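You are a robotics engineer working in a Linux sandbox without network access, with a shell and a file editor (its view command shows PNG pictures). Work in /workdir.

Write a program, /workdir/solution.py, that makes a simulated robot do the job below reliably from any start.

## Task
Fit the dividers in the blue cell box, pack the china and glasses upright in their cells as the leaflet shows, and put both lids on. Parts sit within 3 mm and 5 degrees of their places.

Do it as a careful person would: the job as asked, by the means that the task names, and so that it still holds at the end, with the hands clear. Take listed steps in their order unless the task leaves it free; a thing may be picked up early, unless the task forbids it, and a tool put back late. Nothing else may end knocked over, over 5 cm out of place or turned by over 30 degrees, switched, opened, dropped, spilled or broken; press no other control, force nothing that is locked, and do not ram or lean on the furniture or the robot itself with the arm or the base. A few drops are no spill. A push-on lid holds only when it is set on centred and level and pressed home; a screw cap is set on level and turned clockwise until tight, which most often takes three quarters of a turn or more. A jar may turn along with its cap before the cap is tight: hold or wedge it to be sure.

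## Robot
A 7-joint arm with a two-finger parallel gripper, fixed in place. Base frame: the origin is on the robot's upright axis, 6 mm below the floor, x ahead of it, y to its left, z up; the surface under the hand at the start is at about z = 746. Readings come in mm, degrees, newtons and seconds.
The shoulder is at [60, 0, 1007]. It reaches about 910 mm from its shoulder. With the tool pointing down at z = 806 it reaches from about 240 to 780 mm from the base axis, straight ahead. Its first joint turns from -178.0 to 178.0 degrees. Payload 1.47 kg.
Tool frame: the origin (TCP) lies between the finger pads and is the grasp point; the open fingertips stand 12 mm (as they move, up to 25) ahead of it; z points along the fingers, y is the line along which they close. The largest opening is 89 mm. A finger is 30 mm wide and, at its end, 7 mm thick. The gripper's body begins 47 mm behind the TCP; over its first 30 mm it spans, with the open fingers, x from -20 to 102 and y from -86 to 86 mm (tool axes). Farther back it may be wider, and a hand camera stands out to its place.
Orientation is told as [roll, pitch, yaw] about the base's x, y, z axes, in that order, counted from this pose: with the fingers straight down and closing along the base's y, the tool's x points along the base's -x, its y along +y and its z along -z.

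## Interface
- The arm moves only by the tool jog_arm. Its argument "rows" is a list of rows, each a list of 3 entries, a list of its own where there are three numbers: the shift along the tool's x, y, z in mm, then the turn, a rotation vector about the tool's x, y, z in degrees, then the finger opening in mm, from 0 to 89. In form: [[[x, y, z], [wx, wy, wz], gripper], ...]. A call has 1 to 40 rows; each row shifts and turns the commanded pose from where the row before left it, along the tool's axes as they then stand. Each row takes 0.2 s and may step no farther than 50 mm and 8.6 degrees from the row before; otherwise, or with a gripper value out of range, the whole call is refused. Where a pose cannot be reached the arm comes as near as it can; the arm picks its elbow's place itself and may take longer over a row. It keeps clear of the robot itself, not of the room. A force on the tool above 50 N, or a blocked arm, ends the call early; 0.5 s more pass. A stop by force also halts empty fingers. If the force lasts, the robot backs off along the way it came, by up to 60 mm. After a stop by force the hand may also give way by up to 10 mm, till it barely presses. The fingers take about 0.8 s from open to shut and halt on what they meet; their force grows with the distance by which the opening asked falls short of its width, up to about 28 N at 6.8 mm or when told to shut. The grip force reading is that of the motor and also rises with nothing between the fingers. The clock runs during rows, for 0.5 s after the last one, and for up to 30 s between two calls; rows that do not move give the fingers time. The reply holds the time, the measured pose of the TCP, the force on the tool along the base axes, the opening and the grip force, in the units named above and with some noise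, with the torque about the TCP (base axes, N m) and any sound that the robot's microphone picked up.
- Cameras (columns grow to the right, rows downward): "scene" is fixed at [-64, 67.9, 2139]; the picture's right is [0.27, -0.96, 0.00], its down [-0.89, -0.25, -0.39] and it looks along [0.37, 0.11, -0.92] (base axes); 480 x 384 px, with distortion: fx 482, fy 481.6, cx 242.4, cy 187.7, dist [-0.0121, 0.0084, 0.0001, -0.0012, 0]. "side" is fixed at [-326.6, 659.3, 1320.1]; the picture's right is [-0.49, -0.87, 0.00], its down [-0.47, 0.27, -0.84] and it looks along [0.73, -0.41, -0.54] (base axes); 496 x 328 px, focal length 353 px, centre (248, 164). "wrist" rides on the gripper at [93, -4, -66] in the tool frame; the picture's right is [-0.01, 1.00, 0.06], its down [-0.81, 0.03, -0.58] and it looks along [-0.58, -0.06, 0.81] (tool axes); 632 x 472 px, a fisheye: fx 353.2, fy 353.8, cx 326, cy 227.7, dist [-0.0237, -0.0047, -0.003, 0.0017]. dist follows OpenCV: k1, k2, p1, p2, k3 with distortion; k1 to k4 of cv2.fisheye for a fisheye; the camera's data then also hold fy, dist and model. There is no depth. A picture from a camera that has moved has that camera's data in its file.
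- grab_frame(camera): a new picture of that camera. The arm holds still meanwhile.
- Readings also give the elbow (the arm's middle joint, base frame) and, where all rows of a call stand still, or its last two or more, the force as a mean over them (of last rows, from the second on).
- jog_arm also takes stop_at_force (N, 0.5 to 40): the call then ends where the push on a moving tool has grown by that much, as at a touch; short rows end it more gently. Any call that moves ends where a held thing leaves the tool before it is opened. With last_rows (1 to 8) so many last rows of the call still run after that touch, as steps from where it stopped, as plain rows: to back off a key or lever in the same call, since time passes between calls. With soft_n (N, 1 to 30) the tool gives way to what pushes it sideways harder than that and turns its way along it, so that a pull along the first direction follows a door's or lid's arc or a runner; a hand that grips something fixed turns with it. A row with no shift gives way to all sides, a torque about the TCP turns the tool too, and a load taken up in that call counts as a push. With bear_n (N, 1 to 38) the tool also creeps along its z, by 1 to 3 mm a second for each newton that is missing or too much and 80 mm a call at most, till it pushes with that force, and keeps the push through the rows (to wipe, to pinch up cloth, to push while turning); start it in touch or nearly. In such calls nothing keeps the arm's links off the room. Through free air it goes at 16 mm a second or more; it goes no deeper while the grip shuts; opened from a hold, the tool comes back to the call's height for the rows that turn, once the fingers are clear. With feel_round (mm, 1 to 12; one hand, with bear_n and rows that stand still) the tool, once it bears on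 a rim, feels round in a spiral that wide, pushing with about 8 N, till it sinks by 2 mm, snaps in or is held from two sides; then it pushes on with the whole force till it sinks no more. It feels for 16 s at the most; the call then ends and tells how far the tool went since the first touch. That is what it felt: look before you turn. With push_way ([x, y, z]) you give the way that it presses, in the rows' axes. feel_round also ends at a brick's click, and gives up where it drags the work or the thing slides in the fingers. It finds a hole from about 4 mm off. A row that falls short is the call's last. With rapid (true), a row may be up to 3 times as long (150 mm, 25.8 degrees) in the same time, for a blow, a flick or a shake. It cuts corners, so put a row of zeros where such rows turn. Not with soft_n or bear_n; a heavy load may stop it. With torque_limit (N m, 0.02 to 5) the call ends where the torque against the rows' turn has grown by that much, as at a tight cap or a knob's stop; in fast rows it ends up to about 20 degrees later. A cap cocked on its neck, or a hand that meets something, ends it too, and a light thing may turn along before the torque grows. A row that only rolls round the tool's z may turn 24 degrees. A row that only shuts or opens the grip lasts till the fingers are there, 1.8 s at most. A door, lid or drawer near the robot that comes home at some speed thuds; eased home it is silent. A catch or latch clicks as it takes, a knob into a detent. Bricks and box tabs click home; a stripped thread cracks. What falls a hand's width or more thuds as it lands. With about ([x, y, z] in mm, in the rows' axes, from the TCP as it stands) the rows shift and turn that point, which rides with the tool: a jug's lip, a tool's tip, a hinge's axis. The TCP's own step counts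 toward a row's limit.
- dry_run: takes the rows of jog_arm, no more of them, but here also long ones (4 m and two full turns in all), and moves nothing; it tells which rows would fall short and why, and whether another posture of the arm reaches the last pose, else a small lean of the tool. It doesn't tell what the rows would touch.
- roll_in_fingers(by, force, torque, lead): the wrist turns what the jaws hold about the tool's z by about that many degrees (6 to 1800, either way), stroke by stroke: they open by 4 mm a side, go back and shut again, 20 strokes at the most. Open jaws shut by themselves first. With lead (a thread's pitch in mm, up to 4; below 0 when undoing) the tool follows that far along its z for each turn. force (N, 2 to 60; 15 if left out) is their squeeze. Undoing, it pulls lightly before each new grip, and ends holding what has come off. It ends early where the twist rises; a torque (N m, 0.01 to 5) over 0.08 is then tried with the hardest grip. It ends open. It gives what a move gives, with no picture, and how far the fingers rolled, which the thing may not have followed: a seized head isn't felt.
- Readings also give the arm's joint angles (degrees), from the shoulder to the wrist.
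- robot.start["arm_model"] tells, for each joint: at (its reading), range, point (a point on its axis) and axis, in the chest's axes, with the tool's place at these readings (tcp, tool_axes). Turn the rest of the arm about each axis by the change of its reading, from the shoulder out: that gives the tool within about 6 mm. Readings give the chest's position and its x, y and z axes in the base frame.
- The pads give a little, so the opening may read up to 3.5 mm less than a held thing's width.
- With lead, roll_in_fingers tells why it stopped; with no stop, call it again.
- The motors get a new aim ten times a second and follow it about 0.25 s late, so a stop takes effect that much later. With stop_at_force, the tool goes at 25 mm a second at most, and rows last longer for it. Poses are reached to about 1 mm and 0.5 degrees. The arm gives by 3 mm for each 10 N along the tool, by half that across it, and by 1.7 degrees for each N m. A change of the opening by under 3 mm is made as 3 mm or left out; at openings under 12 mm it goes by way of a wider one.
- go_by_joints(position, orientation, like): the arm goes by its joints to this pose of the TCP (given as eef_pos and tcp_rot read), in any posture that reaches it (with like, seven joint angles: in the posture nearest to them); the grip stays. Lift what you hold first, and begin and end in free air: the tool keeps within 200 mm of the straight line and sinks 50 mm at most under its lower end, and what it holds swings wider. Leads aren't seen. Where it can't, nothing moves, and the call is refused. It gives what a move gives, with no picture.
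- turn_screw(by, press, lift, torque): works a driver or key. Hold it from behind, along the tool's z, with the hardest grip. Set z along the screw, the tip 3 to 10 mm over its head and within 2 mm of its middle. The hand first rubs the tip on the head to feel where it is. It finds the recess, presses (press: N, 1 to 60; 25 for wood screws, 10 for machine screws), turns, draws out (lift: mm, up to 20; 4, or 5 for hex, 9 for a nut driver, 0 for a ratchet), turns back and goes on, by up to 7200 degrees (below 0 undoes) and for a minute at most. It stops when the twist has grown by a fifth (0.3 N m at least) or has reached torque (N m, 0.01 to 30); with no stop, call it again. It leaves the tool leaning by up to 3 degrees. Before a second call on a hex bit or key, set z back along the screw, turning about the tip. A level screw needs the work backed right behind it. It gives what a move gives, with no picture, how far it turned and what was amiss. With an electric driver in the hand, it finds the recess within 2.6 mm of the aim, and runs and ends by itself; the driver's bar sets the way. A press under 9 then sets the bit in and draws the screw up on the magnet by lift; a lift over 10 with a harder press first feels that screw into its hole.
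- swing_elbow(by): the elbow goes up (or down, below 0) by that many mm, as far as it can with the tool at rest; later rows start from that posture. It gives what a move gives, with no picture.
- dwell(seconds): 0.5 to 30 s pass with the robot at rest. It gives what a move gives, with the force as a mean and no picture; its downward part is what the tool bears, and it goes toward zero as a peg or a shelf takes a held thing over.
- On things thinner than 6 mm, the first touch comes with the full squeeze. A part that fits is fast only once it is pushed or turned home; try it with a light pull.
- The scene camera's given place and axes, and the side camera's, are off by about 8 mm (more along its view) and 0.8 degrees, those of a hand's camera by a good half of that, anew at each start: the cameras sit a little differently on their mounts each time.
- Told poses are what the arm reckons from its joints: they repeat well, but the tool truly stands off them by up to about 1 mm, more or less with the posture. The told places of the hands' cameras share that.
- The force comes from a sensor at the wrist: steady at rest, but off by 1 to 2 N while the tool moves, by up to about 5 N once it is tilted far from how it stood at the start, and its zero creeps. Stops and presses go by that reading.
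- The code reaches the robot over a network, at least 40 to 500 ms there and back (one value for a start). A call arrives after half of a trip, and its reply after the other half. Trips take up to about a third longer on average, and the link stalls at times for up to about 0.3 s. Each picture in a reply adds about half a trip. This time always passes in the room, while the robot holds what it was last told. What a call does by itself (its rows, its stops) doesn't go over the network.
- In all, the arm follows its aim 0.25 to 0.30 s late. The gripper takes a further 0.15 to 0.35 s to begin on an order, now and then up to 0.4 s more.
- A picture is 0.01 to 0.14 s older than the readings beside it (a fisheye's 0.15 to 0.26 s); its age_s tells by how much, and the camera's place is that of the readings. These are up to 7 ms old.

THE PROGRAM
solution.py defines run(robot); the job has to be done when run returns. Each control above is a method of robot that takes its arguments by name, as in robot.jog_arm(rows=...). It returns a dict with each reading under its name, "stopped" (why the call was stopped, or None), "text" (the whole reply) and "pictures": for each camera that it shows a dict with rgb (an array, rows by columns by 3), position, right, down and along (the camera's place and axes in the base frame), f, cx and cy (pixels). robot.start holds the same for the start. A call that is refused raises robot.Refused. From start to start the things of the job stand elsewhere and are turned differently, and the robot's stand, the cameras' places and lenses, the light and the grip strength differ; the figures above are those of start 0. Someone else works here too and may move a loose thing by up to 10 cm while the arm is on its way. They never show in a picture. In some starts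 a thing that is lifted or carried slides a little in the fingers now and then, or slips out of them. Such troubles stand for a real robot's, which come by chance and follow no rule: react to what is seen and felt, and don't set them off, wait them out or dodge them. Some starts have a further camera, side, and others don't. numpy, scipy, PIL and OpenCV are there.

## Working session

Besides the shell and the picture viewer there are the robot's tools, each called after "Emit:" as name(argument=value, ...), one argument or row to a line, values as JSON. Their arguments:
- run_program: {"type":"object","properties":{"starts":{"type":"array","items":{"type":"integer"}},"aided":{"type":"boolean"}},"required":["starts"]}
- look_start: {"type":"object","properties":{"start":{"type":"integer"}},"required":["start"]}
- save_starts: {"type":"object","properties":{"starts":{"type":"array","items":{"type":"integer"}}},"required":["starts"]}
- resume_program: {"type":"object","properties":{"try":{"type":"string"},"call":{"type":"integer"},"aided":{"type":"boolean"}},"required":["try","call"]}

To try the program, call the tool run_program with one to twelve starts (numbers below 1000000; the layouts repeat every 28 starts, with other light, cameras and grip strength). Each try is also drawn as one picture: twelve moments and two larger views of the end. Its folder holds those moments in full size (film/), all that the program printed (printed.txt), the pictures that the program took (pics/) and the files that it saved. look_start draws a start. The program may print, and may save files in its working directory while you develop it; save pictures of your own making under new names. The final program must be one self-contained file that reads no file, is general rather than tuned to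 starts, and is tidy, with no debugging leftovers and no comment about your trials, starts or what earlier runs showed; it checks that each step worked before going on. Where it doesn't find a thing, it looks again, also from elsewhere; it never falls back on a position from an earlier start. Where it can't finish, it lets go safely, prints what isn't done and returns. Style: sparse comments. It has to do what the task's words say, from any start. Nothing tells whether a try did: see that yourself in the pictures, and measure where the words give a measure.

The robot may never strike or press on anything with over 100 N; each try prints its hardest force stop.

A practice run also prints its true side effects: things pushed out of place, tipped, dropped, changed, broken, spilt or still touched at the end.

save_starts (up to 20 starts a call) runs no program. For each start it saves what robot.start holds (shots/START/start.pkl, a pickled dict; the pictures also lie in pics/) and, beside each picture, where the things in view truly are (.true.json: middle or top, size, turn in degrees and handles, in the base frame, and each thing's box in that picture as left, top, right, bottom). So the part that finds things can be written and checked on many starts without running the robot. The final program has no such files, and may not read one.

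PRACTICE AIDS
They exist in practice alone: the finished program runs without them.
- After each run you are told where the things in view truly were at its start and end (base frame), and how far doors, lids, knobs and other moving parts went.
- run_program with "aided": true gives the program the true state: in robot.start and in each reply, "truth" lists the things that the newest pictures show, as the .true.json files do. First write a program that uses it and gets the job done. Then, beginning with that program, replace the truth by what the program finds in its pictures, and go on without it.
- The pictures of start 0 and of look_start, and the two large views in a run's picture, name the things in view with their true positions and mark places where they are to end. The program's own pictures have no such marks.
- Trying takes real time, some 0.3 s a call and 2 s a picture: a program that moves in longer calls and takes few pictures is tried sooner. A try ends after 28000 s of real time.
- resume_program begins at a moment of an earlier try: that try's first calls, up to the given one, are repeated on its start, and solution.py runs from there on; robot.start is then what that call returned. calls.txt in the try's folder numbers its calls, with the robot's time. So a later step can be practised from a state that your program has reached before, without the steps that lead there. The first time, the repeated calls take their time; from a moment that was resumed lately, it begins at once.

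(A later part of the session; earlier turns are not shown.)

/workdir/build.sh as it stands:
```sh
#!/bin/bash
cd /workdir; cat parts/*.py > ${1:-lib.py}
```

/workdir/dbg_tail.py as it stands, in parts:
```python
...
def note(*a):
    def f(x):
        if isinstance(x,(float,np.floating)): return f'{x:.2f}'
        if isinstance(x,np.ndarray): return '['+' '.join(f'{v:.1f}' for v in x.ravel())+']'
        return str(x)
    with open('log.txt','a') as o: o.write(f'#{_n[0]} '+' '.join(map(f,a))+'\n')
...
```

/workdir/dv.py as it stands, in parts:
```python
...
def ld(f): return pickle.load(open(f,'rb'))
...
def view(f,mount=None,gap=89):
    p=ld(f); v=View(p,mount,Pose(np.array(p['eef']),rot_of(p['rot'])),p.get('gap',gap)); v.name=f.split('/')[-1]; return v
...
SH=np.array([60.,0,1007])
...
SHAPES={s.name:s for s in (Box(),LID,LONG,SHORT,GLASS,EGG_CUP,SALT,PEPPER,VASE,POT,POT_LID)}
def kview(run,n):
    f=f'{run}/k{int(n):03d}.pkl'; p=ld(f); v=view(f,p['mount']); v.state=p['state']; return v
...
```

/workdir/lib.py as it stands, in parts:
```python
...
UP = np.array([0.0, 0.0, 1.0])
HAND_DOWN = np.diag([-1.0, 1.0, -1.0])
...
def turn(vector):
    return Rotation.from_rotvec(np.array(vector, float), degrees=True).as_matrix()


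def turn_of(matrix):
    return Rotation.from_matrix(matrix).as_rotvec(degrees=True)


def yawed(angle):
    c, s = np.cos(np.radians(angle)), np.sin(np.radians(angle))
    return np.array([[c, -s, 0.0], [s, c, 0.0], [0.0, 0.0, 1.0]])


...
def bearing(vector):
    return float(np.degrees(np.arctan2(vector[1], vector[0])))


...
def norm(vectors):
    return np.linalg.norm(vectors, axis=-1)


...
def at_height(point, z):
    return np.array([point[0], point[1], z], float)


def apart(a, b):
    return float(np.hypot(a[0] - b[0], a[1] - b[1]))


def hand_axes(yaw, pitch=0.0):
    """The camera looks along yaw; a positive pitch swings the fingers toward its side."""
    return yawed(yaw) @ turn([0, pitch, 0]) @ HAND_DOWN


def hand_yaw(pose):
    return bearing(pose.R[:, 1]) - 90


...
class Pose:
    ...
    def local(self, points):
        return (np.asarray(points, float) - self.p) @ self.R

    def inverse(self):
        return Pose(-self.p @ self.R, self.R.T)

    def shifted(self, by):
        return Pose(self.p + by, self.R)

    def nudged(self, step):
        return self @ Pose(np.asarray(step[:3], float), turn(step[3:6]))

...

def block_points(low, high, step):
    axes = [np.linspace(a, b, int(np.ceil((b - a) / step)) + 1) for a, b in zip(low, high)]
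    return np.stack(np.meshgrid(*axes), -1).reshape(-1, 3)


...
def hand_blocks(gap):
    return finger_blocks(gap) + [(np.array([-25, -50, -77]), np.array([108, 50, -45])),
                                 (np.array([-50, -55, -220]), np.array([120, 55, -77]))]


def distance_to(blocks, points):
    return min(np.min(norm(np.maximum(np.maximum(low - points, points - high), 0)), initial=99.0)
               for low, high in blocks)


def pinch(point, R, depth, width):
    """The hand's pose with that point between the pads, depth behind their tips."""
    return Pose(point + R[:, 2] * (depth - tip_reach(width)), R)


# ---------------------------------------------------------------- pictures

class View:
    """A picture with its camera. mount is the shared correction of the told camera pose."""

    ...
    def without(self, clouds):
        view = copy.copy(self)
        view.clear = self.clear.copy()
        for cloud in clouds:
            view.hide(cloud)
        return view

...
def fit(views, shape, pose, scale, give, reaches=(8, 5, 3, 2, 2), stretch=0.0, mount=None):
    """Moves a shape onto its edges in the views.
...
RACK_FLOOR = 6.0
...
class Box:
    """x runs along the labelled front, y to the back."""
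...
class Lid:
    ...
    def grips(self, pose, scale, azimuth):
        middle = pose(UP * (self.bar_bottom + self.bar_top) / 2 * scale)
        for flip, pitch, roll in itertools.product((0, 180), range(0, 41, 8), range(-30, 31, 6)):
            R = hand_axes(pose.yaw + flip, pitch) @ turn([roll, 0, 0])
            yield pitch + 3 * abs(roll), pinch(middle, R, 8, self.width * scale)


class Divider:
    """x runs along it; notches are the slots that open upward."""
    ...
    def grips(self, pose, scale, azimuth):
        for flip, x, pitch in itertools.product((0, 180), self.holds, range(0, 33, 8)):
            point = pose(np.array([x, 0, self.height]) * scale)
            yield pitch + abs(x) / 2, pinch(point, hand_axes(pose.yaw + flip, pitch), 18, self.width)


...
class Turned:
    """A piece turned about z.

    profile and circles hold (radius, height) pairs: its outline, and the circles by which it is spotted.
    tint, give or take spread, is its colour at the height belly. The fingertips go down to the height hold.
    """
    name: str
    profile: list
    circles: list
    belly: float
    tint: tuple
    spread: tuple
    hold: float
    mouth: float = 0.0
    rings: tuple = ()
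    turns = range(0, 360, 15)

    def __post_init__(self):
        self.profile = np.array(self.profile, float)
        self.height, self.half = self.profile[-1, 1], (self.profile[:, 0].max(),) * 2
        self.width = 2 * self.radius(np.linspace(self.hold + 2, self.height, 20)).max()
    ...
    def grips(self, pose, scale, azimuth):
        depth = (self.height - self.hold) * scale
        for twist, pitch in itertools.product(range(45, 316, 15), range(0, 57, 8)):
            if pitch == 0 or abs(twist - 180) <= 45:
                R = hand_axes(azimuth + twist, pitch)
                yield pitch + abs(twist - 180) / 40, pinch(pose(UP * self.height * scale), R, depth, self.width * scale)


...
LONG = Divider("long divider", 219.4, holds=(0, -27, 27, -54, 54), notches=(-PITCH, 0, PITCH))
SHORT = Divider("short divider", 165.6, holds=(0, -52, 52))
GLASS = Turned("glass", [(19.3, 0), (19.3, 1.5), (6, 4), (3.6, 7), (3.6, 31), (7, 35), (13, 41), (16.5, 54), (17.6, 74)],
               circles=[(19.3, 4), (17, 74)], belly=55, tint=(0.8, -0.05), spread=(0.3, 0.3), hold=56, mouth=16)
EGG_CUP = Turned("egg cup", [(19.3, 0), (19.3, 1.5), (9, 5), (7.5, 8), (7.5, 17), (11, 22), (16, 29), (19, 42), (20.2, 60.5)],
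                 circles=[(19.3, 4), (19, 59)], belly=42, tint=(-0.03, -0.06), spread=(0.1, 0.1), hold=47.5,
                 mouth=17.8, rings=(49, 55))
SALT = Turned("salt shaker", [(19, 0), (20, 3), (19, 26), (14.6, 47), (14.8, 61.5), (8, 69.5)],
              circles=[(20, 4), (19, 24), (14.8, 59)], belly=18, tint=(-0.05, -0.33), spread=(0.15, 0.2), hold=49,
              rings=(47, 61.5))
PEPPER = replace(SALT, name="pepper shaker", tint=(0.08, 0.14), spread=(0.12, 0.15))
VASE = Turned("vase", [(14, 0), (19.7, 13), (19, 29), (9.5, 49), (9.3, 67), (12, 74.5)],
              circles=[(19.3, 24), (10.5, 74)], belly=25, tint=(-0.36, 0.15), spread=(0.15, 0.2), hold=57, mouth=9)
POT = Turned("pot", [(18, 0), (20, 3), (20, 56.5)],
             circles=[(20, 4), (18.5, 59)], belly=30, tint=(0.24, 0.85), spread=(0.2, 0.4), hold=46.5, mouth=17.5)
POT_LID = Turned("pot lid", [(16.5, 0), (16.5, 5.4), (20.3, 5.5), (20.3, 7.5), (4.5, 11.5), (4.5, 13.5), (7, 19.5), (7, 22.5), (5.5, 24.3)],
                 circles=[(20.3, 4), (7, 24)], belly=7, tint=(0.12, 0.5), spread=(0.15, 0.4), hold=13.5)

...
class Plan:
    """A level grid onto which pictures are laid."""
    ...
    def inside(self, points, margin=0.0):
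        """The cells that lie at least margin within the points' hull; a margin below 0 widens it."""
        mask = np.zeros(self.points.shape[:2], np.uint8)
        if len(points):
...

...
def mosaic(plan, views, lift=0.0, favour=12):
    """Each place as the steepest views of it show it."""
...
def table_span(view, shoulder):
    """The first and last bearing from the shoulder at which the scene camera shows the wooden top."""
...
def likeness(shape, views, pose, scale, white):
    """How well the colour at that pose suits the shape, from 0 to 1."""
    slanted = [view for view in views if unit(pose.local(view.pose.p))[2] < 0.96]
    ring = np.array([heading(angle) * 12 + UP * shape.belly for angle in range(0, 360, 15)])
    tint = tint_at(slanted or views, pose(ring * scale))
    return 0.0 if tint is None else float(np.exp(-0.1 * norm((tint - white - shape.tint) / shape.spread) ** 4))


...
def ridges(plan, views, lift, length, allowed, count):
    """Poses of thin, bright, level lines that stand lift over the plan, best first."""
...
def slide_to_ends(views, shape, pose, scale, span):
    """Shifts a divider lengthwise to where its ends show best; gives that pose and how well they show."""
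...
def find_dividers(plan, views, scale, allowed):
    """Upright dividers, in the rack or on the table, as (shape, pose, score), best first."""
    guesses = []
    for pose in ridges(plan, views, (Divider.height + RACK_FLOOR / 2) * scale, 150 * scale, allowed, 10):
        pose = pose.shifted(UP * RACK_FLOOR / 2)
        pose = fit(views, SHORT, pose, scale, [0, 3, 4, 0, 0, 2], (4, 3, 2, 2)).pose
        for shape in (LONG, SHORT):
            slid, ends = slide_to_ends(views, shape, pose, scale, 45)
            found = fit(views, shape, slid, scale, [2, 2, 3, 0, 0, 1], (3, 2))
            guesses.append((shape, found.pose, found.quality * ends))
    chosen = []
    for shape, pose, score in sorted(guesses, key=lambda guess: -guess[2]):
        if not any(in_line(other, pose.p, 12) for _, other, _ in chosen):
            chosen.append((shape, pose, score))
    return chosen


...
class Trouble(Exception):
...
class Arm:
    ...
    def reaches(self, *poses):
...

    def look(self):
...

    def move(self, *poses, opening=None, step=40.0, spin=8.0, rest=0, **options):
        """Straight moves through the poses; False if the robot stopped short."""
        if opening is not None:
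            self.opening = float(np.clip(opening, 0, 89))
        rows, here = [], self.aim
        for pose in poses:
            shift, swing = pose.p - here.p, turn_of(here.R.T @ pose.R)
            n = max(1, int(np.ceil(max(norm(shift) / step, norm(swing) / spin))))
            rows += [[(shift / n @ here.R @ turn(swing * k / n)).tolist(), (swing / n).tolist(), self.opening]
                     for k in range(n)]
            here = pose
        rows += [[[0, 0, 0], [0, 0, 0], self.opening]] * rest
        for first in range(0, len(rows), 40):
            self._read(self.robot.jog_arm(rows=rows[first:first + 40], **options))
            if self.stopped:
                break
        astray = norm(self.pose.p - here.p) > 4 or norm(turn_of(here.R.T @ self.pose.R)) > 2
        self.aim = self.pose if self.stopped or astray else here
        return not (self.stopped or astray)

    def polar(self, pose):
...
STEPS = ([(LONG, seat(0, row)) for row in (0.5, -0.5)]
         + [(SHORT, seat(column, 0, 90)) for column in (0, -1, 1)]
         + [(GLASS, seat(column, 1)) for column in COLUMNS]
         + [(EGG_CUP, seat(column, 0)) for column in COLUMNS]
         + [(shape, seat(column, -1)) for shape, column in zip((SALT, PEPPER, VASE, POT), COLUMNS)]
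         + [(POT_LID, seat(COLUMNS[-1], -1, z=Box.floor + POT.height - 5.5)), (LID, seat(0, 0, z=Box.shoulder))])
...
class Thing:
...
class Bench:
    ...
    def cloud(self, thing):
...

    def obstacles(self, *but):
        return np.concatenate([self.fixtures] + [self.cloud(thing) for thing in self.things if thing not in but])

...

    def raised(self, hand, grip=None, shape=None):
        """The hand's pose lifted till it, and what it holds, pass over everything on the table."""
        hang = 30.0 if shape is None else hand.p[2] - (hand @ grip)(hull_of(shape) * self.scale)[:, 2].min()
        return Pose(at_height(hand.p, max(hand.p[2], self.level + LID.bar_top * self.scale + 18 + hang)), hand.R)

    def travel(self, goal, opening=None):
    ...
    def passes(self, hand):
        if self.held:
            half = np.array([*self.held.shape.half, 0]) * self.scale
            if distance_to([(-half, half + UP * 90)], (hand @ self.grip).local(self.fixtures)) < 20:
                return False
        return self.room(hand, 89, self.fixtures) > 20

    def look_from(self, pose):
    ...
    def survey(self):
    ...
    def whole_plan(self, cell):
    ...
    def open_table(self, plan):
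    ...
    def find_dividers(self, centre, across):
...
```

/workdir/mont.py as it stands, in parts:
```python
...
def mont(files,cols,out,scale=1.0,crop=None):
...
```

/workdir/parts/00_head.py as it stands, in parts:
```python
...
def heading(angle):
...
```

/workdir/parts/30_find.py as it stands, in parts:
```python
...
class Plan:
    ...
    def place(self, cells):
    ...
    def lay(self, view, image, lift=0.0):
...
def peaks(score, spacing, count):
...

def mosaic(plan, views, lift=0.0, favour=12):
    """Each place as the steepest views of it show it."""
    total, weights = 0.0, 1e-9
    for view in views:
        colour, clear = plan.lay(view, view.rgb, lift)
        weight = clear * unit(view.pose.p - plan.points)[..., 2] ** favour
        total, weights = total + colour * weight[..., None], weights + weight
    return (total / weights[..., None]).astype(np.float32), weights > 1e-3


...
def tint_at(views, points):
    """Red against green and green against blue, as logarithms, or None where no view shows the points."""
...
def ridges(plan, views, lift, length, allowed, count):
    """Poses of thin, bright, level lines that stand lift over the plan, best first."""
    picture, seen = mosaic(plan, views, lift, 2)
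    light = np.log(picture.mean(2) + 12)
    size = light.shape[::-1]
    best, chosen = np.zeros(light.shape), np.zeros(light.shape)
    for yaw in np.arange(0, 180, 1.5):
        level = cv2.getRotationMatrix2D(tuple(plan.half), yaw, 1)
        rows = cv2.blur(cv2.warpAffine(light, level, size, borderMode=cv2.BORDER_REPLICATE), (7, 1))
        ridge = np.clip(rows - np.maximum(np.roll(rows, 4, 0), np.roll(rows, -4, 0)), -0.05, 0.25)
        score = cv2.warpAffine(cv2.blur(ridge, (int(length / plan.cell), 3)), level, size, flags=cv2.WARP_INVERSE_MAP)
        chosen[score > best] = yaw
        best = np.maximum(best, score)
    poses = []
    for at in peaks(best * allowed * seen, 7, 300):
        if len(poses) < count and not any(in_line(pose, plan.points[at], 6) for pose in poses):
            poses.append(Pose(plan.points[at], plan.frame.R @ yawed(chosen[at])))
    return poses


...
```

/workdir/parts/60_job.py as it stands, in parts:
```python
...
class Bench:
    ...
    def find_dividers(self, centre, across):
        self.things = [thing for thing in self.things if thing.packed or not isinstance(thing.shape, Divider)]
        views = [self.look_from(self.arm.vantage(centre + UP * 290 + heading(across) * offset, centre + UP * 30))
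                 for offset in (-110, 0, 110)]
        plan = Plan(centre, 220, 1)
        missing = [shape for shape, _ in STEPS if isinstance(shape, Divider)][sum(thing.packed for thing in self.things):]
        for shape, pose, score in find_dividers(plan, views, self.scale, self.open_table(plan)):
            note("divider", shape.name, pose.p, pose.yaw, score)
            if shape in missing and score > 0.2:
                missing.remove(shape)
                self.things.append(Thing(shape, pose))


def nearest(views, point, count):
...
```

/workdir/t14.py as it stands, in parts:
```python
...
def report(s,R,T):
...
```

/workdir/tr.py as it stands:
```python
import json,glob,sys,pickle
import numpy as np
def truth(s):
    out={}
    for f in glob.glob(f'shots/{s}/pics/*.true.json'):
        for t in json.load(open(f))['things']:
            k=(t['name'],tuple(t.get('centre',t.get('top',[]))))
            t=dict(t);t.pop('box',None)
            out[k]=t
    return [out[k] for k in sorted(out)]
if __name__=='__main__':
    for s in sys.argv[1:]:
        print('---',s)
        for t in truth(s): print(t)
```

View /workdir/v/m1.png

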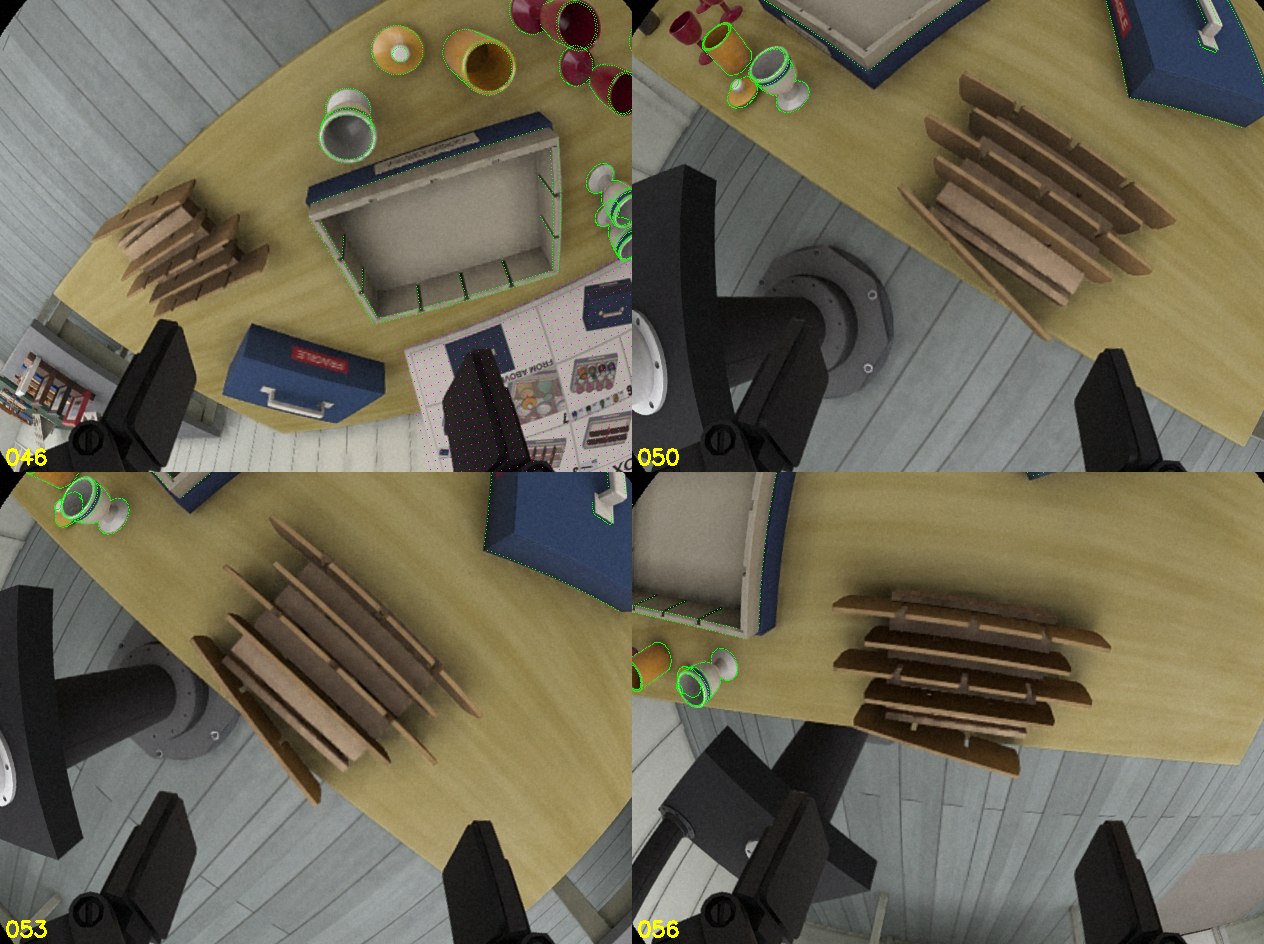

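```bash
cd /workdir && python3 - <<'E'
p='parts/30_find.py'; s=open(p).read()
s=s.replace('''    for pose in ridges(plan, views, (Divider.height + RACK_FLOOR / 2) * scale, 150 * scale, allowed, 10):
        pose = pose.shifted(UP * RACK_FLOOR / 2)
        pose = fit(views, SHORT, pose, scale, [0, 3, 4, 0, 0, 2], (4, 3, 2, 2)).pose
        for shape in (LONG, SHORT):
            slid, ends = slide_to_ends(views, shape, pose, scale, 45)
            found = fit(views, shape, slid, scale, [2, 2, 3, 0, 0, 1], (3, 2))
            guesses.append((shape, found.pose, found.quality * ends))
''','''    for foot in (0, RACK_FLOOR * scale):
        for pose in ridges(plan, views, foot + Divider.height * scale, 150 * scale, allowed, 9):
            pose = fit(views, SHORT, pose.shifted(UP * foot), scale, [0, 2, 1, 0, 0, 1], (3, 2, 2)).pose
            for shape in (LONG, SHORT):
                slid, ends = slide_to_ends(views, shape, pose, scale, 45)
                found = fit(views, shape, slid, scale, [2, 2, 1, 0, 0, 1], (2, 2))
                guesses.append((shape, found.pose, found.quality * ends))
''')
open(p,'w').write(s)
E
./build.sh; cat >> dv.py <<'E'
import lib
lib.note=print
class FakeRobot:
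    def __init__(s,run): s.start=ld(run+'/start.pkl')
def bench(run,n):
    b=(lib.Packer if hasattr(lib,'Packer') else Bench)(FakeRobot(run)); v=kview(run,n); st=v.state
    b.scale,b.level,b.white,b.corners,b.leaflet=[st[k] for k in ('scale','level','white','corners','leaflet')]
    for name,p,R,packed,held in st['things']:
        b.things.append(Thing(SHAPES[name],Pose(p,R),packed))
        if held: b.held=b.things[-1]; b.grip=Pose(*st['grip'])
    b.box=b.things[0]; b.arm.mount=ld(f'{run}/k{int(n):03d}.pkl')['mount']; b.arm.pose=b.arm.aim=v.hand; b.arm.gap=v.gap
    first,last=table_span(View(b.robot.start['pictures']['scene']),SH); b.azimuth=(first+last)/2
    return b
def ks(run): return [int(f[-7:-4]) for f in sorted(glob.glob(run+'/k*.pkl'))]
def kviews(run,ns,mount): return [view(f'{run}/k{n:03d}.pkl',mount) for n in ns]
E
cat > t15.py <<'E'
from dv import *
from t14 import report
ims=[]
for run in sys.argv[1:]:
    s=int(run.split('start')[1]); K=ks(run); b=bench(run,K[-1]); V=kviews(run,K[-3:],b.arm.mount); T=[t for t in truth(s) if 'div' in t['name']]
    plan=Plan(at_height(np.mean([t['centre'] for t in T],0),b.level),220,1)
    report(s,find_dividers(plan,V,b.scale,b.open_table(plan)),T)
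    M,_=mosaic(plan,V,48*b.scale,2); ims.append((M[...,::-1]*(0.6+0.4*b.open_table(plan)[...,None])).astype(np.uint8))
    plan=b.whole_plan(3); M,_=mosaic(plan,kviews(run,K[:13],b.arm.mount)); ims.append((M[...,::-1]*(0.6+0.4*b.open_table(plan)[...,None])).astype(np.uint8))
mont(ims,4,'v/m1.png')
E
python3 t15.py runs/010_start5 runs/010_start13
```

```text
5 s0.72(0.8,-0.1,-2.7) s0.71(0.7,0.2,-2.9) L0.64(1.1,-0.1,-2.7) s0.57(-0.0,-0.4,-2.7) L0.55(0.9,-0.3,-3.0) s0.17X s0.05X
13 s0.75(-0.1,-0.7,-0.3) s0.75(-0.6,-0.6,0.0) L0.68(-0.1,-0.3,-0.2) L0.51(-0.6,-0.1,0.1) s0.13X s0.09X s0.08X
```

View /workdir/v/m1.png

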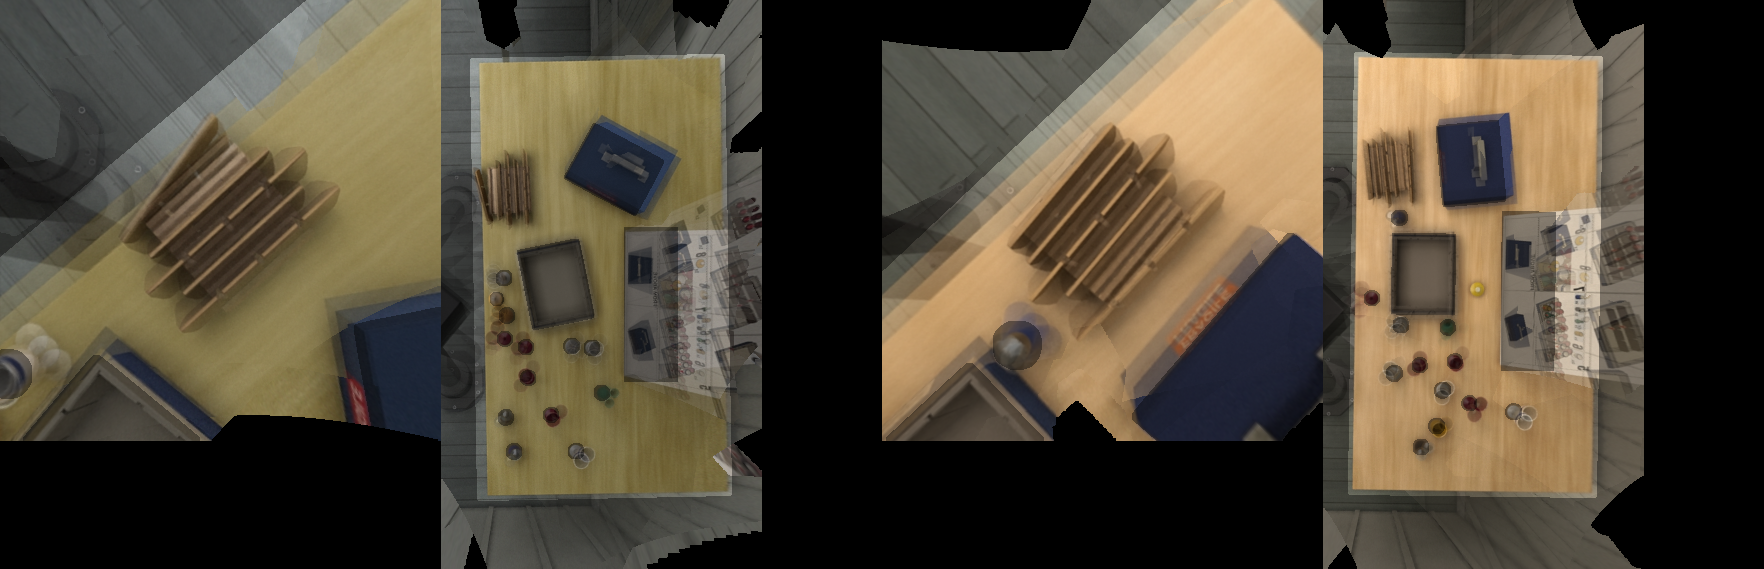

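```bash
cd /workdir && python3 - <<'E'
p='parts/30_find.py'; s=open(p).read()
s=s.replace('''    picture, seen = mosaic(plan, views, lift, 2)
    light = np.log(picture.mean(2) + 12)
''','''    laid = [plan.lay(view, view.tones, lift) for view in views]
    light = np.log(np.min([np.where(clear, tones[..., 0], 255) for tones, clear in laid], 0) + 12)
''').replace("peaks(best * allowed * seen, 7, 300)","peaks(best * allowed, 7, 300)")
s=s.replace('''def mosaic(plan, views, lift=0.0, favour=12):''','''def mosaic(plan, views):''').replace("[..., 2] ** favour","[..., 2] ** 12").replace("plan.lay(view, view.rgb, lift)","plan.lay(view, view.rgb)")
open(p,'w').write(s)
E
sed -i 's/for offset in (-110, 0, 110)/for offset in (-130, 0, 130)/' parts/60_job.py
./build.sh; python3 t15.py runs/010_start5 runs/010_start13;  python3 t14.py 0 1 2 3 4 5 6 7 8 9 10 11 | sed 's/([^)]*)//g'; python3 - <<'E'
from dv import *
run='runs/010_start13'; K=ks(run); b=bench(run,K[-1]); V=kviews(run,K[:13],b.arm.mount)
plan=b.whole_plan(3); p=plan.place([1477-1323,289]); vs=nearest(V,p,4)
f=fit(vs,POT_LID,Pose(p,np.eye(3)),b.scale,[5,5,0,0,0,0]); print(f.quality)
ring=np.array([heading(a)*12+UP*7 for a in range(0,360,15)])
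for v in V:
    t=tint_at([v],f.pose(ring)); 
    if t is not None: print(t-b.white,end='')
pot=[t for t in b.things if t.shape is POT][0]; print(tint_at(V,pot.pose(ring+UP*23))-b.white)
E
```

```text
5 s0.79(0.8,-0.1,-2.7) s0.71(0.8,0.2,-2.9) L0.65(1.1,-0.1,-2.7) s0.57(-0.0,-0.4,-2.7) L0.56(0.9,-0.3,-3.0) s0.08X s0.05X
0 s0.71 L0.57 s0.54 L0.47 s0.09X s0.07X L0.04X
1 s0.68 L0.62 L0.56 s0.54 s0.32X s0.25X s0.10X
2 L0.58 s0.49 s0.42 L0.37 s0.36 s0.12X s0.08X
3 L0.60 s0.59 L0.57 s0.36 s0.09X s0.09X L0.04X
4 L0.59 L0.59 s0.52 s0.39 s0.12X s0.11X s0.06X
5 s0.71 L0.62 s0.58 L0.56 s0.54 s0.23X s0.11X
6 L0.60 s0.42 L0.39 s0.38 s0.25X L0.10X s0.08X
7 s0.68 s0.65 L0.59 L0.58 s0.20X s0.14X s0.09X
8 L0.61 L0.61 s0.54 s0.49 L0.03X L0.03X
9 L0.58 L0.50 s0.42 s0.26 s0.26X s0.10X s0.07X
10 s0.53 L0.52 L0.52 s0.31 s0.23X s0.19X s0.12X
11 L0.62 L0.52 s0.46 s0.34 s0.10X L0.07X L0.06X
0.7987687587738037
0.8272550645127997
[0.07 0.71][0.08 1.09][0.08 0.96][0.07 1.04][0.08 1.17][0.08 1.16][0.08 1.17][0.07 1.18][0.07 1.06][0.22 1.08]Traceback (most recent call last):
  File "/workdir/t15.py", line 8, in <module>
    M,_=mosaic(plan,V,48*b.scale,2); ims.append((M[...,::-1]*(0.6+0.4*b.open_table(plan)[...,None])).astype(np.uint8))
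        ~~~~~~^^^^^^^^^^^^^^^^^^^^^
TypeError: mosaic() takes 2 positional arguments but 4 were given
```

```bash
cd /workdir && python3 - <<'E'
import re
p='parts/20_shapes.py'; s=open(p).read()
s=s.replace('''    tint, give or take spread, is its colour at the height belly. The fingertips go down to the height hold.''','''    red and yellow bound its tint at the height belly. The fingertips go down to the height hold.''')
s=s.replace("    tint: tuple\n    spread: tuple\n","    red: tuple\n    yellow: tuple\n")
for a,b in (("tint=(0.8, -0.05), spread=(0.3, 0.3)","red=(0.35, 3), yellow=(-1.2, 0.45)"),("tint=(-0.03, -0.06), spread=(0.1, 0.1)","red=(-0.13, 0.07), yellow=(-0.18, 0.04)"),
 ("tint=(-0.05, -0.33), spread=(0.15, 0.2)","red=(-0.5, 0.15), yellow=(-1.2, -0.12)"),("tint=(0.08, 0.14), spread=(0.12, 0.15)","red=(-0.06, 0.24), yellow=(-0.03, 0.4)"),
 ("tint=(-0.36, 0.15), spread=(0.15, 0.2)","red=(-3, -0.17), yellow=(-0.1, 0.6)"),("tint=(0.24, 0.85), spread=(0.2, 0.4)","red=(0, 0.55), yellow=(0.35, 3)"),("tint=(0.12, 0.5), spread=(0.15, 0.4)","red=(-0.12, 0.45), yellow=(0.08, 3)")):
    assert a in s; s=s.replace(a,b)
s=s.replace('''                R = hand_axes(azimuth + twist, pitch)
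                yield pitch + abs(twist - 180) / 40, pinch(pose(UP * self.height * scale), R, depth, self.width * scale)
''','''                hand = pinch(pose(UP * self.height * scale), hand_axes(azimuth + twist, pitch), depth, width)
                yield pitch + abs(twist - 180) / 40, kept_over(hand, width, pose.p[2] + 11.5 * scale)
''').replace("        depth = (self.height - self.hold) * scale\n","        depth, width = (self.height - self.hold) * scale, self.width * scale\n")
s=s.replace('''            R = hand_axes(pose.yaw + flip, pitch) @ turn([roll, 0, 0])
            yield pitch + 3 * abs(roll), pinch(middle, R, 8, self.width * scale)
''','''            hand = pinch(middle, hand_axes(pose.yaw + flip, pitch) @ turn([roll, 0, 0]), 13, self.width * scale)
            yield pitch + 3 * abs(roll), kept_over(hand, self.width * scale + GAPE, pose.p[2] + self.height * scale + 4)
''')
open(p,'w').write(s)
p='parts/30_find.py'; s=open(p).read()
s=s.replace('''    return 0.0 if tint is None else float(np.exp(-0.1 * norm((tint - white - shape.tint) / shape.spread) ** 4))
''','''    if tint is None:
        return 0.0
    excess = tint - white - np.clip(tint - white, *zip(shape.red, shape.yellow))
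    return float(np.exp(-(norm(excess) / 0.08) ** 2))
''')
open(p,'w').write(s)
p='parts/05_hand.py'; s=open(p).read()
s=s.replace('''def block_points(''','''GAPE = 13.0


def block_points(''')
a=s.index("def distance_to("); b=s.index("def pinch(")
s=s[:a]+'''def distance_to(blocks, points):
    low, high = np.array(blocks).transpose(1, 0, 2)[:, :, None]
    return float(np.min(norm(points - np.clip(points, low, high)), initial=99.0))


def lowest(hand, gap):
    return min(hand(np.where(hand.R[2] > 0, low, high))[2] for low, high in hand_blocks(gap))


def kept_over(hand, gap, z):
    return hand.shifted(UP * max(0.0, z - lowest(hand, gap)))


'''+s[b:]
open(p,'w').write(s)
p='parts/50_arm.py'; s=open(p).read()
s=s.replace('''        astray = norm(self.pose.p - here.p) > 4 or norm(turn_of(here.R.T @ self.pose.R)) > 2
        self.aim = self.pose if self.stopped or astray else here
        return not (self.stopped or astray)
''','''        error = np.r_[here.local(self.pose.p), turn_of(here.R.T @ self.pose.R)]
        arrived = not self.stopped and norm(error[:3]) < 6 and norm(error[3:]) < 2
        self.aim = here.nudged(error / 2) if arrived else self.pose
        return arrived

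    def fingers(self, opening):
        self.move(opening=opening, rest=3)
''')
open(p,'w').write(s)
p='parts/60_job.py'; s=open(p).read()
a=s.index("    def obstacles("); b=s.index("    def raised(")
s=s[:a]+'''    def neighbours(self, thing, point):
        clouds = [self.fixtures] + [self.cloud(other) for other in self.things if other is not thing]
        clouds = [cloud[norm(cloud[:, :2] - point[:2]) < 240] for cloud in clouds]
        return [cloud for cloud in clouds if len(cloud)]

    def crowding(self, hand, gap, clouds):
        """Grows as the hand comes near to the table or the clouds; infinite where it would touch."""
        blocks = hand_blocks(gap)
        rooms = np.array([lowest(hand, gap) - self.level] + [distance_to(blocks, hand.local(cloud)) for cloud in clouds])
        return np.inf if rooms.min() < 1.5 else np.sum(np.maximum(12 - rooms, 0) ** 2) / 2

'''+s[b:]
s=s.replace("return self.room(hand, 89, self.fixtures) > 20","return distance_to(hand_blocks(89), hand.local(self.fixtures[norm(self.fixtures - hand.p) < 300])) > 20")
open(p,'w').write(s)
E
cat > parts/70_pack.py <<'E'
class Above:
    """The part of a shape's outline that lies over a height."""

    def __init__(self, shape, z):
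        self.shape, self.z = shape, z

    def edges(self, eye):
        edges = self.shape.edges(eye)
        return edges[edges.points[:, 2] > self.z]


class Packer(Bench):
    def goal(self, seat):
        return self.box.pose @ Pose(seat.p * self.scale, seat.R)

    def unhidden(self, view, thing):
        """The view without the china that may stand in front of the thing."""
        distance = np.inf if not isinstance(thing.shape, Turned) else apart(view.pose.p, thing.pose.p)
        return view.without(self.cloud(other) for other in self.things if other is not thing and (
            other is self.held or isinstance(other.shape, Turned) and apart(view.pose.p, other.pose.p) < min(distance - 5, 300)))

    def choose_grip(self, thing, goal):
        arm, shape = self.arm, thing.shape
        clouds = self.neighbours(thing, thing.pose.p)
        best = np.inf, None
        for cost, hand in sorted(shape.grips(thing.pose, self.scale, bearing(thing.pose.p - arm.shoulder)), key=lambda o: o[0]):
            grip = hand.inverse() @ thing.pose
            if cost < best[0] and arm.reaches(self.raised(hand, grip, shape), hand):
                cost += self.crowding(hand, shape.width * self.scale + GAPE, clouds)
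                if cost < best[0] and (isinstance(shape, Turned) or self.choose_turn(thing, grip, goal) is not None):
                    best = cost, hand
        return best

    def choose_turn(self, thing, grip, goal):
        clouds = self.neighbours(thing, goal.p)
        options = []
        for angle in thing.shape.turns:
            hand = goal.nudged([0, 0, 0, 0, 0, angle]) @ grip.inverse()
            cost = self.crowding(hand, self.release_gap(thing), clouds) + abs(self.arm.polar(hand)[3] - 180) / 30
            options.append((cost, angle, hand))
        for cost, angle, hand in sorted(options, key=lambda option: option[0]):
            if cost < np.inf and self.arm.reaches(hand, self.raised(hand, grip, thing.shape)):
                return angle
        return None

    def release_gap(self, thing):
        return max(thing.shape.width * self.scale + 6, 14)

    def sight(self, thing, view):
        view = self.unhidden(view, thing)
        give = [4, 4, 1, 0, 0, 0] if isinstance(thing.shape, Turned) else [1, 3, 0, 0, 0, 1]
        found = fit([view], thing.shape, thing.pose, self.scale, give, (5, 4, 3, 2, 2))
        note("sight", thing.shape.name, found.pose.p, thing.pose.local(found.pose.p), found.pose.yaw - thing.pose.yaw, found.quality, found.seen)
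        thing.pose = found.pose

    def pick(self, thing, goal):
        arm, shape = self.arm, thing.shape
        cost, hand = self.choose_grip(thing, goal)
        if hand is None:
            raise Trouble(f"the {shape.name} cannot be gripped where it is")
        note("grip", shape.name, cost, arm.polar(hand))
        if isinstance(shape, Turned):
            thing.pose = Pose(thing.pose.p, yawed(hand_yaw(hand)))
        grip = hand.inverse() @ thing.pose
        self.sight(thing, self.look_from(self.raised(hand)))
        hand = thing.pose @ grip.inverse()
        arm.move(self.raised(hand), opening=shape.width * self.scale + GAPE, rest=4)
        arm.move(hand, step=5, stop_at_force=5)
        arm.look()
        arm.fingers(0)
        self.held, self.grip = thing, arm.pose.inverse() @ thing.pose
        note("closed", arm.gap, shape.width * self.scale, self.grip.p, turn_of(self.grip.R @ HAND_DOWN), arm.force)
        self.check_hold(arm.look())
        arm.move(arm.aim.shifted(UP * 25), self.raised(arm.aim, self.grip, shape), step=20)
        self.check_hold(arm.look())

    def check_hold(self, view):
        thing = self.held
        pose = self.arm.pose @ self.grip
        give = [4, 2, 4, 2, 5, 0] if isinstance(thing.shape, Turned) else [2, 2, 2, 0, 2, 2]
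        found = fit([view], thing.shape, pose, self.scale, give, (8, 6, 4, 3, 2, 2))
        note("hold", pose.local(found.pose.p), turn_of(pose.R.T @ found.pose.R), found.quality, found.seen, self.arm.gap, self.arm.force)
        if isinstance(thing.shape, Turned):
            self.grip = self.arm.pose.inverse() @ found.pose

    def check_box(self, view):
        box = self.box
        found = fit([self.unhidden(view, box)], box.shape, box.pose, self.scale, [4, 4, 1, 0, 0, 2], (7, 5, 3, 2, 2))
        note("box", box.pose.local(found.pose.p), found.pose.yaw - box.pose.yaw, found.quality, found.seen)
        box.pose = found.pose

    def lower(self, target, force):
        arm = self.arm
        arm.move(target.shifted(-UP * 6), step=3, stop_at_force=force)
        note("lowered", arm.pose.p - target.p, arm.force, bool(arm.stopped))
        return arm.pose.p[2] - target.p[2]

    def let_go(self):
        arm, thing = self.arm, self.held
        thing.pose = arm.pose @ self.grip
        arm.fingers(self.release_gap(thing))
        self.held = None
        arm.move(arm.aim.shifted(UP * 25), self.raised(arm.aim), step=15)

    def free_spot(self, thing):
        plan = self.whole_plan(5)
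        room = cv2.distanceTransform((self.open_table(plan) & plan.inside(self.corners, 0)).astype(np.uint8), cv2.DIST_L2, 5) * plan.cell
        radius = norm((plan.points - self.arm.shoulder)[..., :2])
        score = np.minimum(room, 75) - np.maximum(abs(radius - 570) - 70, 0) - norm(plan.points - thing.pose.p) / 50
        return plan.points[np.unravel_index(np.argmax(score), score.shape)]

    def set_down(self, thing):
        goal = Pose(self.free_spot(thing), np.eye(3))
        angle = self.choose_turn(thing, self.grip, goal)
        goal = goal.nudged([0, 0, 0, 0, 0, angle])
        self.travel((goal @ self.grip.inverse()).shifted(UP * 15))
        self.check_hold(self.arm.look())
        self.lower(goal @ self.grip.inverse(), 3)
        self.let_go()
        thing.pose = goal

    def place(self, thing, seat, angle):
        arm, shape = self.arm, thing.shape
        seat = seat.nudged([0, 0, 0, 0, 0, angle])
        self.travel(self.raised(self.goal(seat) @ self.grip.inverse(), self.grip, shape))
        entry = UP * (max(Box.height - seat.p[2], 6) * self.scale + 7)
        for _ in range(2):
            view = arm.look()
            self.check_hold(view)
            self.check_box(view)
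            target = self.goal(seat) @ self.grip.inverse()
            arm.move(target.shifted(entry), step=20, rest=1)
        self.lower(target, 3 if isinstance(shape, Turned) else 10)
        arm.look()
        self.let_go()
        thing.packed = True
        self.box.shape.open_grooves = False
        arm.fingers(89)
        view = arm.look()
        self.check_box(view)
        if isinstance(shape, Turned):
            found = fit([self.unhidden(view, thing)], Above(shape, Box.height - 3 - seat.p[2]), self.goal(seat), self.scale, [4, 4, 1, 0, 0, 0])
            note("placed", self.goal(seat).local(found.pose.p), found.quality)
        thing.pose = self.goal(seat)

    def pack(self, shape, seat):
        loose = [thing for thing in self.things if thing.shape is shape and not thing.packed]
        thing = min(loose, key=lambda thing: self.choose_grip(thing, self.goal(seat))[0])
        for _ in range(3):
            self.pick(thing, self.goal(seat))
            angle = self.choose_turn(thing, self.grip, self.goal(seat))
            if angle is not None:
                return self.place(thing, seat, angle)
            self.set_down(thing)


def run(robot):
    packer = Packer(robot)
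    packer.survey()
    for shape, seat in STEPS:
        packer.pack(shape, seat)
E
cat > dbg_run.py <<'E'
_run=run
def run(robot):
    pickle.dump(robot.start, open('start.pkl', 'wb'))
    _run(robot)
E
cat > mk.sh <<'E'
#!/bin/bash
cd /workdir; ./build.sh; cat lib.py dbg_tail.py dbg_run.py > solution.py; python3 -c "import solution"
E
chmod +x mk.sh; ./mk.sh; python3 - <<'E'
from dv import *
run='runs/010_start13'; K=ks(run); b=bench(run,K[-1])
for t in b.things[1:]:
    t0=time.time(); seat=[s for sh,s in STEPS if sh is t.shape][0]
    c,h=b.choose_grip(t,b.goal(seat)); print(t.shape.name,round(c,1),h and b.arm.polar(h).round(),h and b.choose_turn(t,h.inverse()@t.pose,b.goal(seat)),round(time.time()-t0,2))
print(b.free_spot(t))
E
```

```text
box lid 16.0 [710.  16. 842. 115.   0.  16.  -0.] 0 0.04
egg cup 32.0 [828.  73. 820. 180.   0.  32.  -0.] 90 0.18
egg cup 1.5 [420.  63. 822. 240.   0.   0.  -0.] 60 0.04
glass 8.0 [704.  76. 831. 180.   0.   8.  -0.] 15 0.1
glass 0.0 [609.  68. 831. 180.   0.   0.  -0.] 30 0.03
pot 0.0 [663.  86. 821. 180.   0.   0.  -0.] 345 0.02
egg cup 0.0 [615.  77. 822. 180.   0.   0.  -0.] 105 0.03
egg cup 0.0 [467.  81. 822. 180.   0.   0.  -0.] 285 0.03
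glass 0.0 [318.  54. 831. 180.   0.   0.  -0.] 45 0.03
glass 0.0 [519.  74. 831. 180.   0.   0.  -0.] 15 0.03
pepper shaker 0.0 [672.  93. 824. 180.   0.   0.  -0.] 0 0.03
salt shaker 0.0 [446.  19. 824. 180.   0.   0.  -0.] 75 0.03
vase 0.0 [557.  59. 832. 180.   0.   0.  -0.] 15 0.02
[421.9  526.12 749.69]
```

Emit:
run_program(
  starts=[0],
)

```text
start 0: the program ran to its end; ended at 879 s after 475 calls; force stops 0; side effects: the hand isn't clear of china lid; picture: runs/011_start0/film.png
truly, at the start (base frame, mm): long divider middle [715.0, 5.0, 767.0], turned 147.0 degrees; long divider middle [676.0, -48.0, 773.0], turned 150.0 degrees; short divider middle [688.0, -26.0, 773.0], turned 150.0 degrees; short divider middle [664.0, -69.0, 773.0], turned 150.0 degrees; short divider middle [651.0, -91.0, 773.0], turned 150.0 degrees; cordial glass middle [65.0, 391.0, 783.0], turned 171.0 degrees; cordial glass middle [412.0, 535.0, 783.0], turned 15.0 degrees; cordial glass middle [465.0, 450.0, 783.0], turned -88.0 degrees; cordial glass middle [119.0, 371.0, 783.0], turned 140.0 degrees; egg cup middle [275.0, 514.0, 776.0], turned 153.0 degrees; egg cup middle [369.0, 157.0, 776.0], turned 105.0 degrees; egg cup middle [222.0, 436.0, 776.0], turned -40.0 degrees; egg cup middle [306.0, 651.0, 776.0], turned 26.0 degrees; salt shaker middle [66.0, 524.0, 781.0], turned -124.0 degrees; pepper shaker middle [357.0, 371.0, 781.0], turned -38.0 degrees; posy vase middle [256.0, 254.0, 784.0], turned -122.0 degrees
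truly, at the end (base frame, mm): long divider middle [499.0, 282.0, 772.0], turned 154.0 degrees; long divider middle [476.0, 234.0, 772.0], turned -26.0 degrees; short divider middle [487.0, 257.0, 772.0], turned -116.0 degrees; short divider middle [536.0, 234.0, 772.0], turned -116.0 degrees; short divider middle [439.0, 281.0, 772.0], turned -116.0 degrees; cordial glass middle [537.0, 294.0, 788.0], turned 57.0 degrees; cordial glass middle [438.0, 342.0, 788.0], turned -7.0 degrees; cordial glass middle [487.0, 317.0, 788.0], turned -132.0 degrees; cordial glass middle [586.0, 271.0, 788.0], turned 66.0 degrees; egg cup middle [312.0, 598.0, 776.0], turned 161.0 degrees; egg cup middle [463.0, 268.0, 781.0], turned 46.0 degrees; egg cup middle [513.0, 249.0, 781.0], turned -48.0 degrees; egg cup middle [416.0, 293.0, 781.0], turned 22.0 degrees; salt shaker middle [386.0, 237.0, 801.0], turned -170.0 degrees; pepper shaker middle [442.0, 223.0, 786.0], turned -40.0 degrees; posy vase middle [488.0, 197.0, 788.0], turned -139.0 degrees
```

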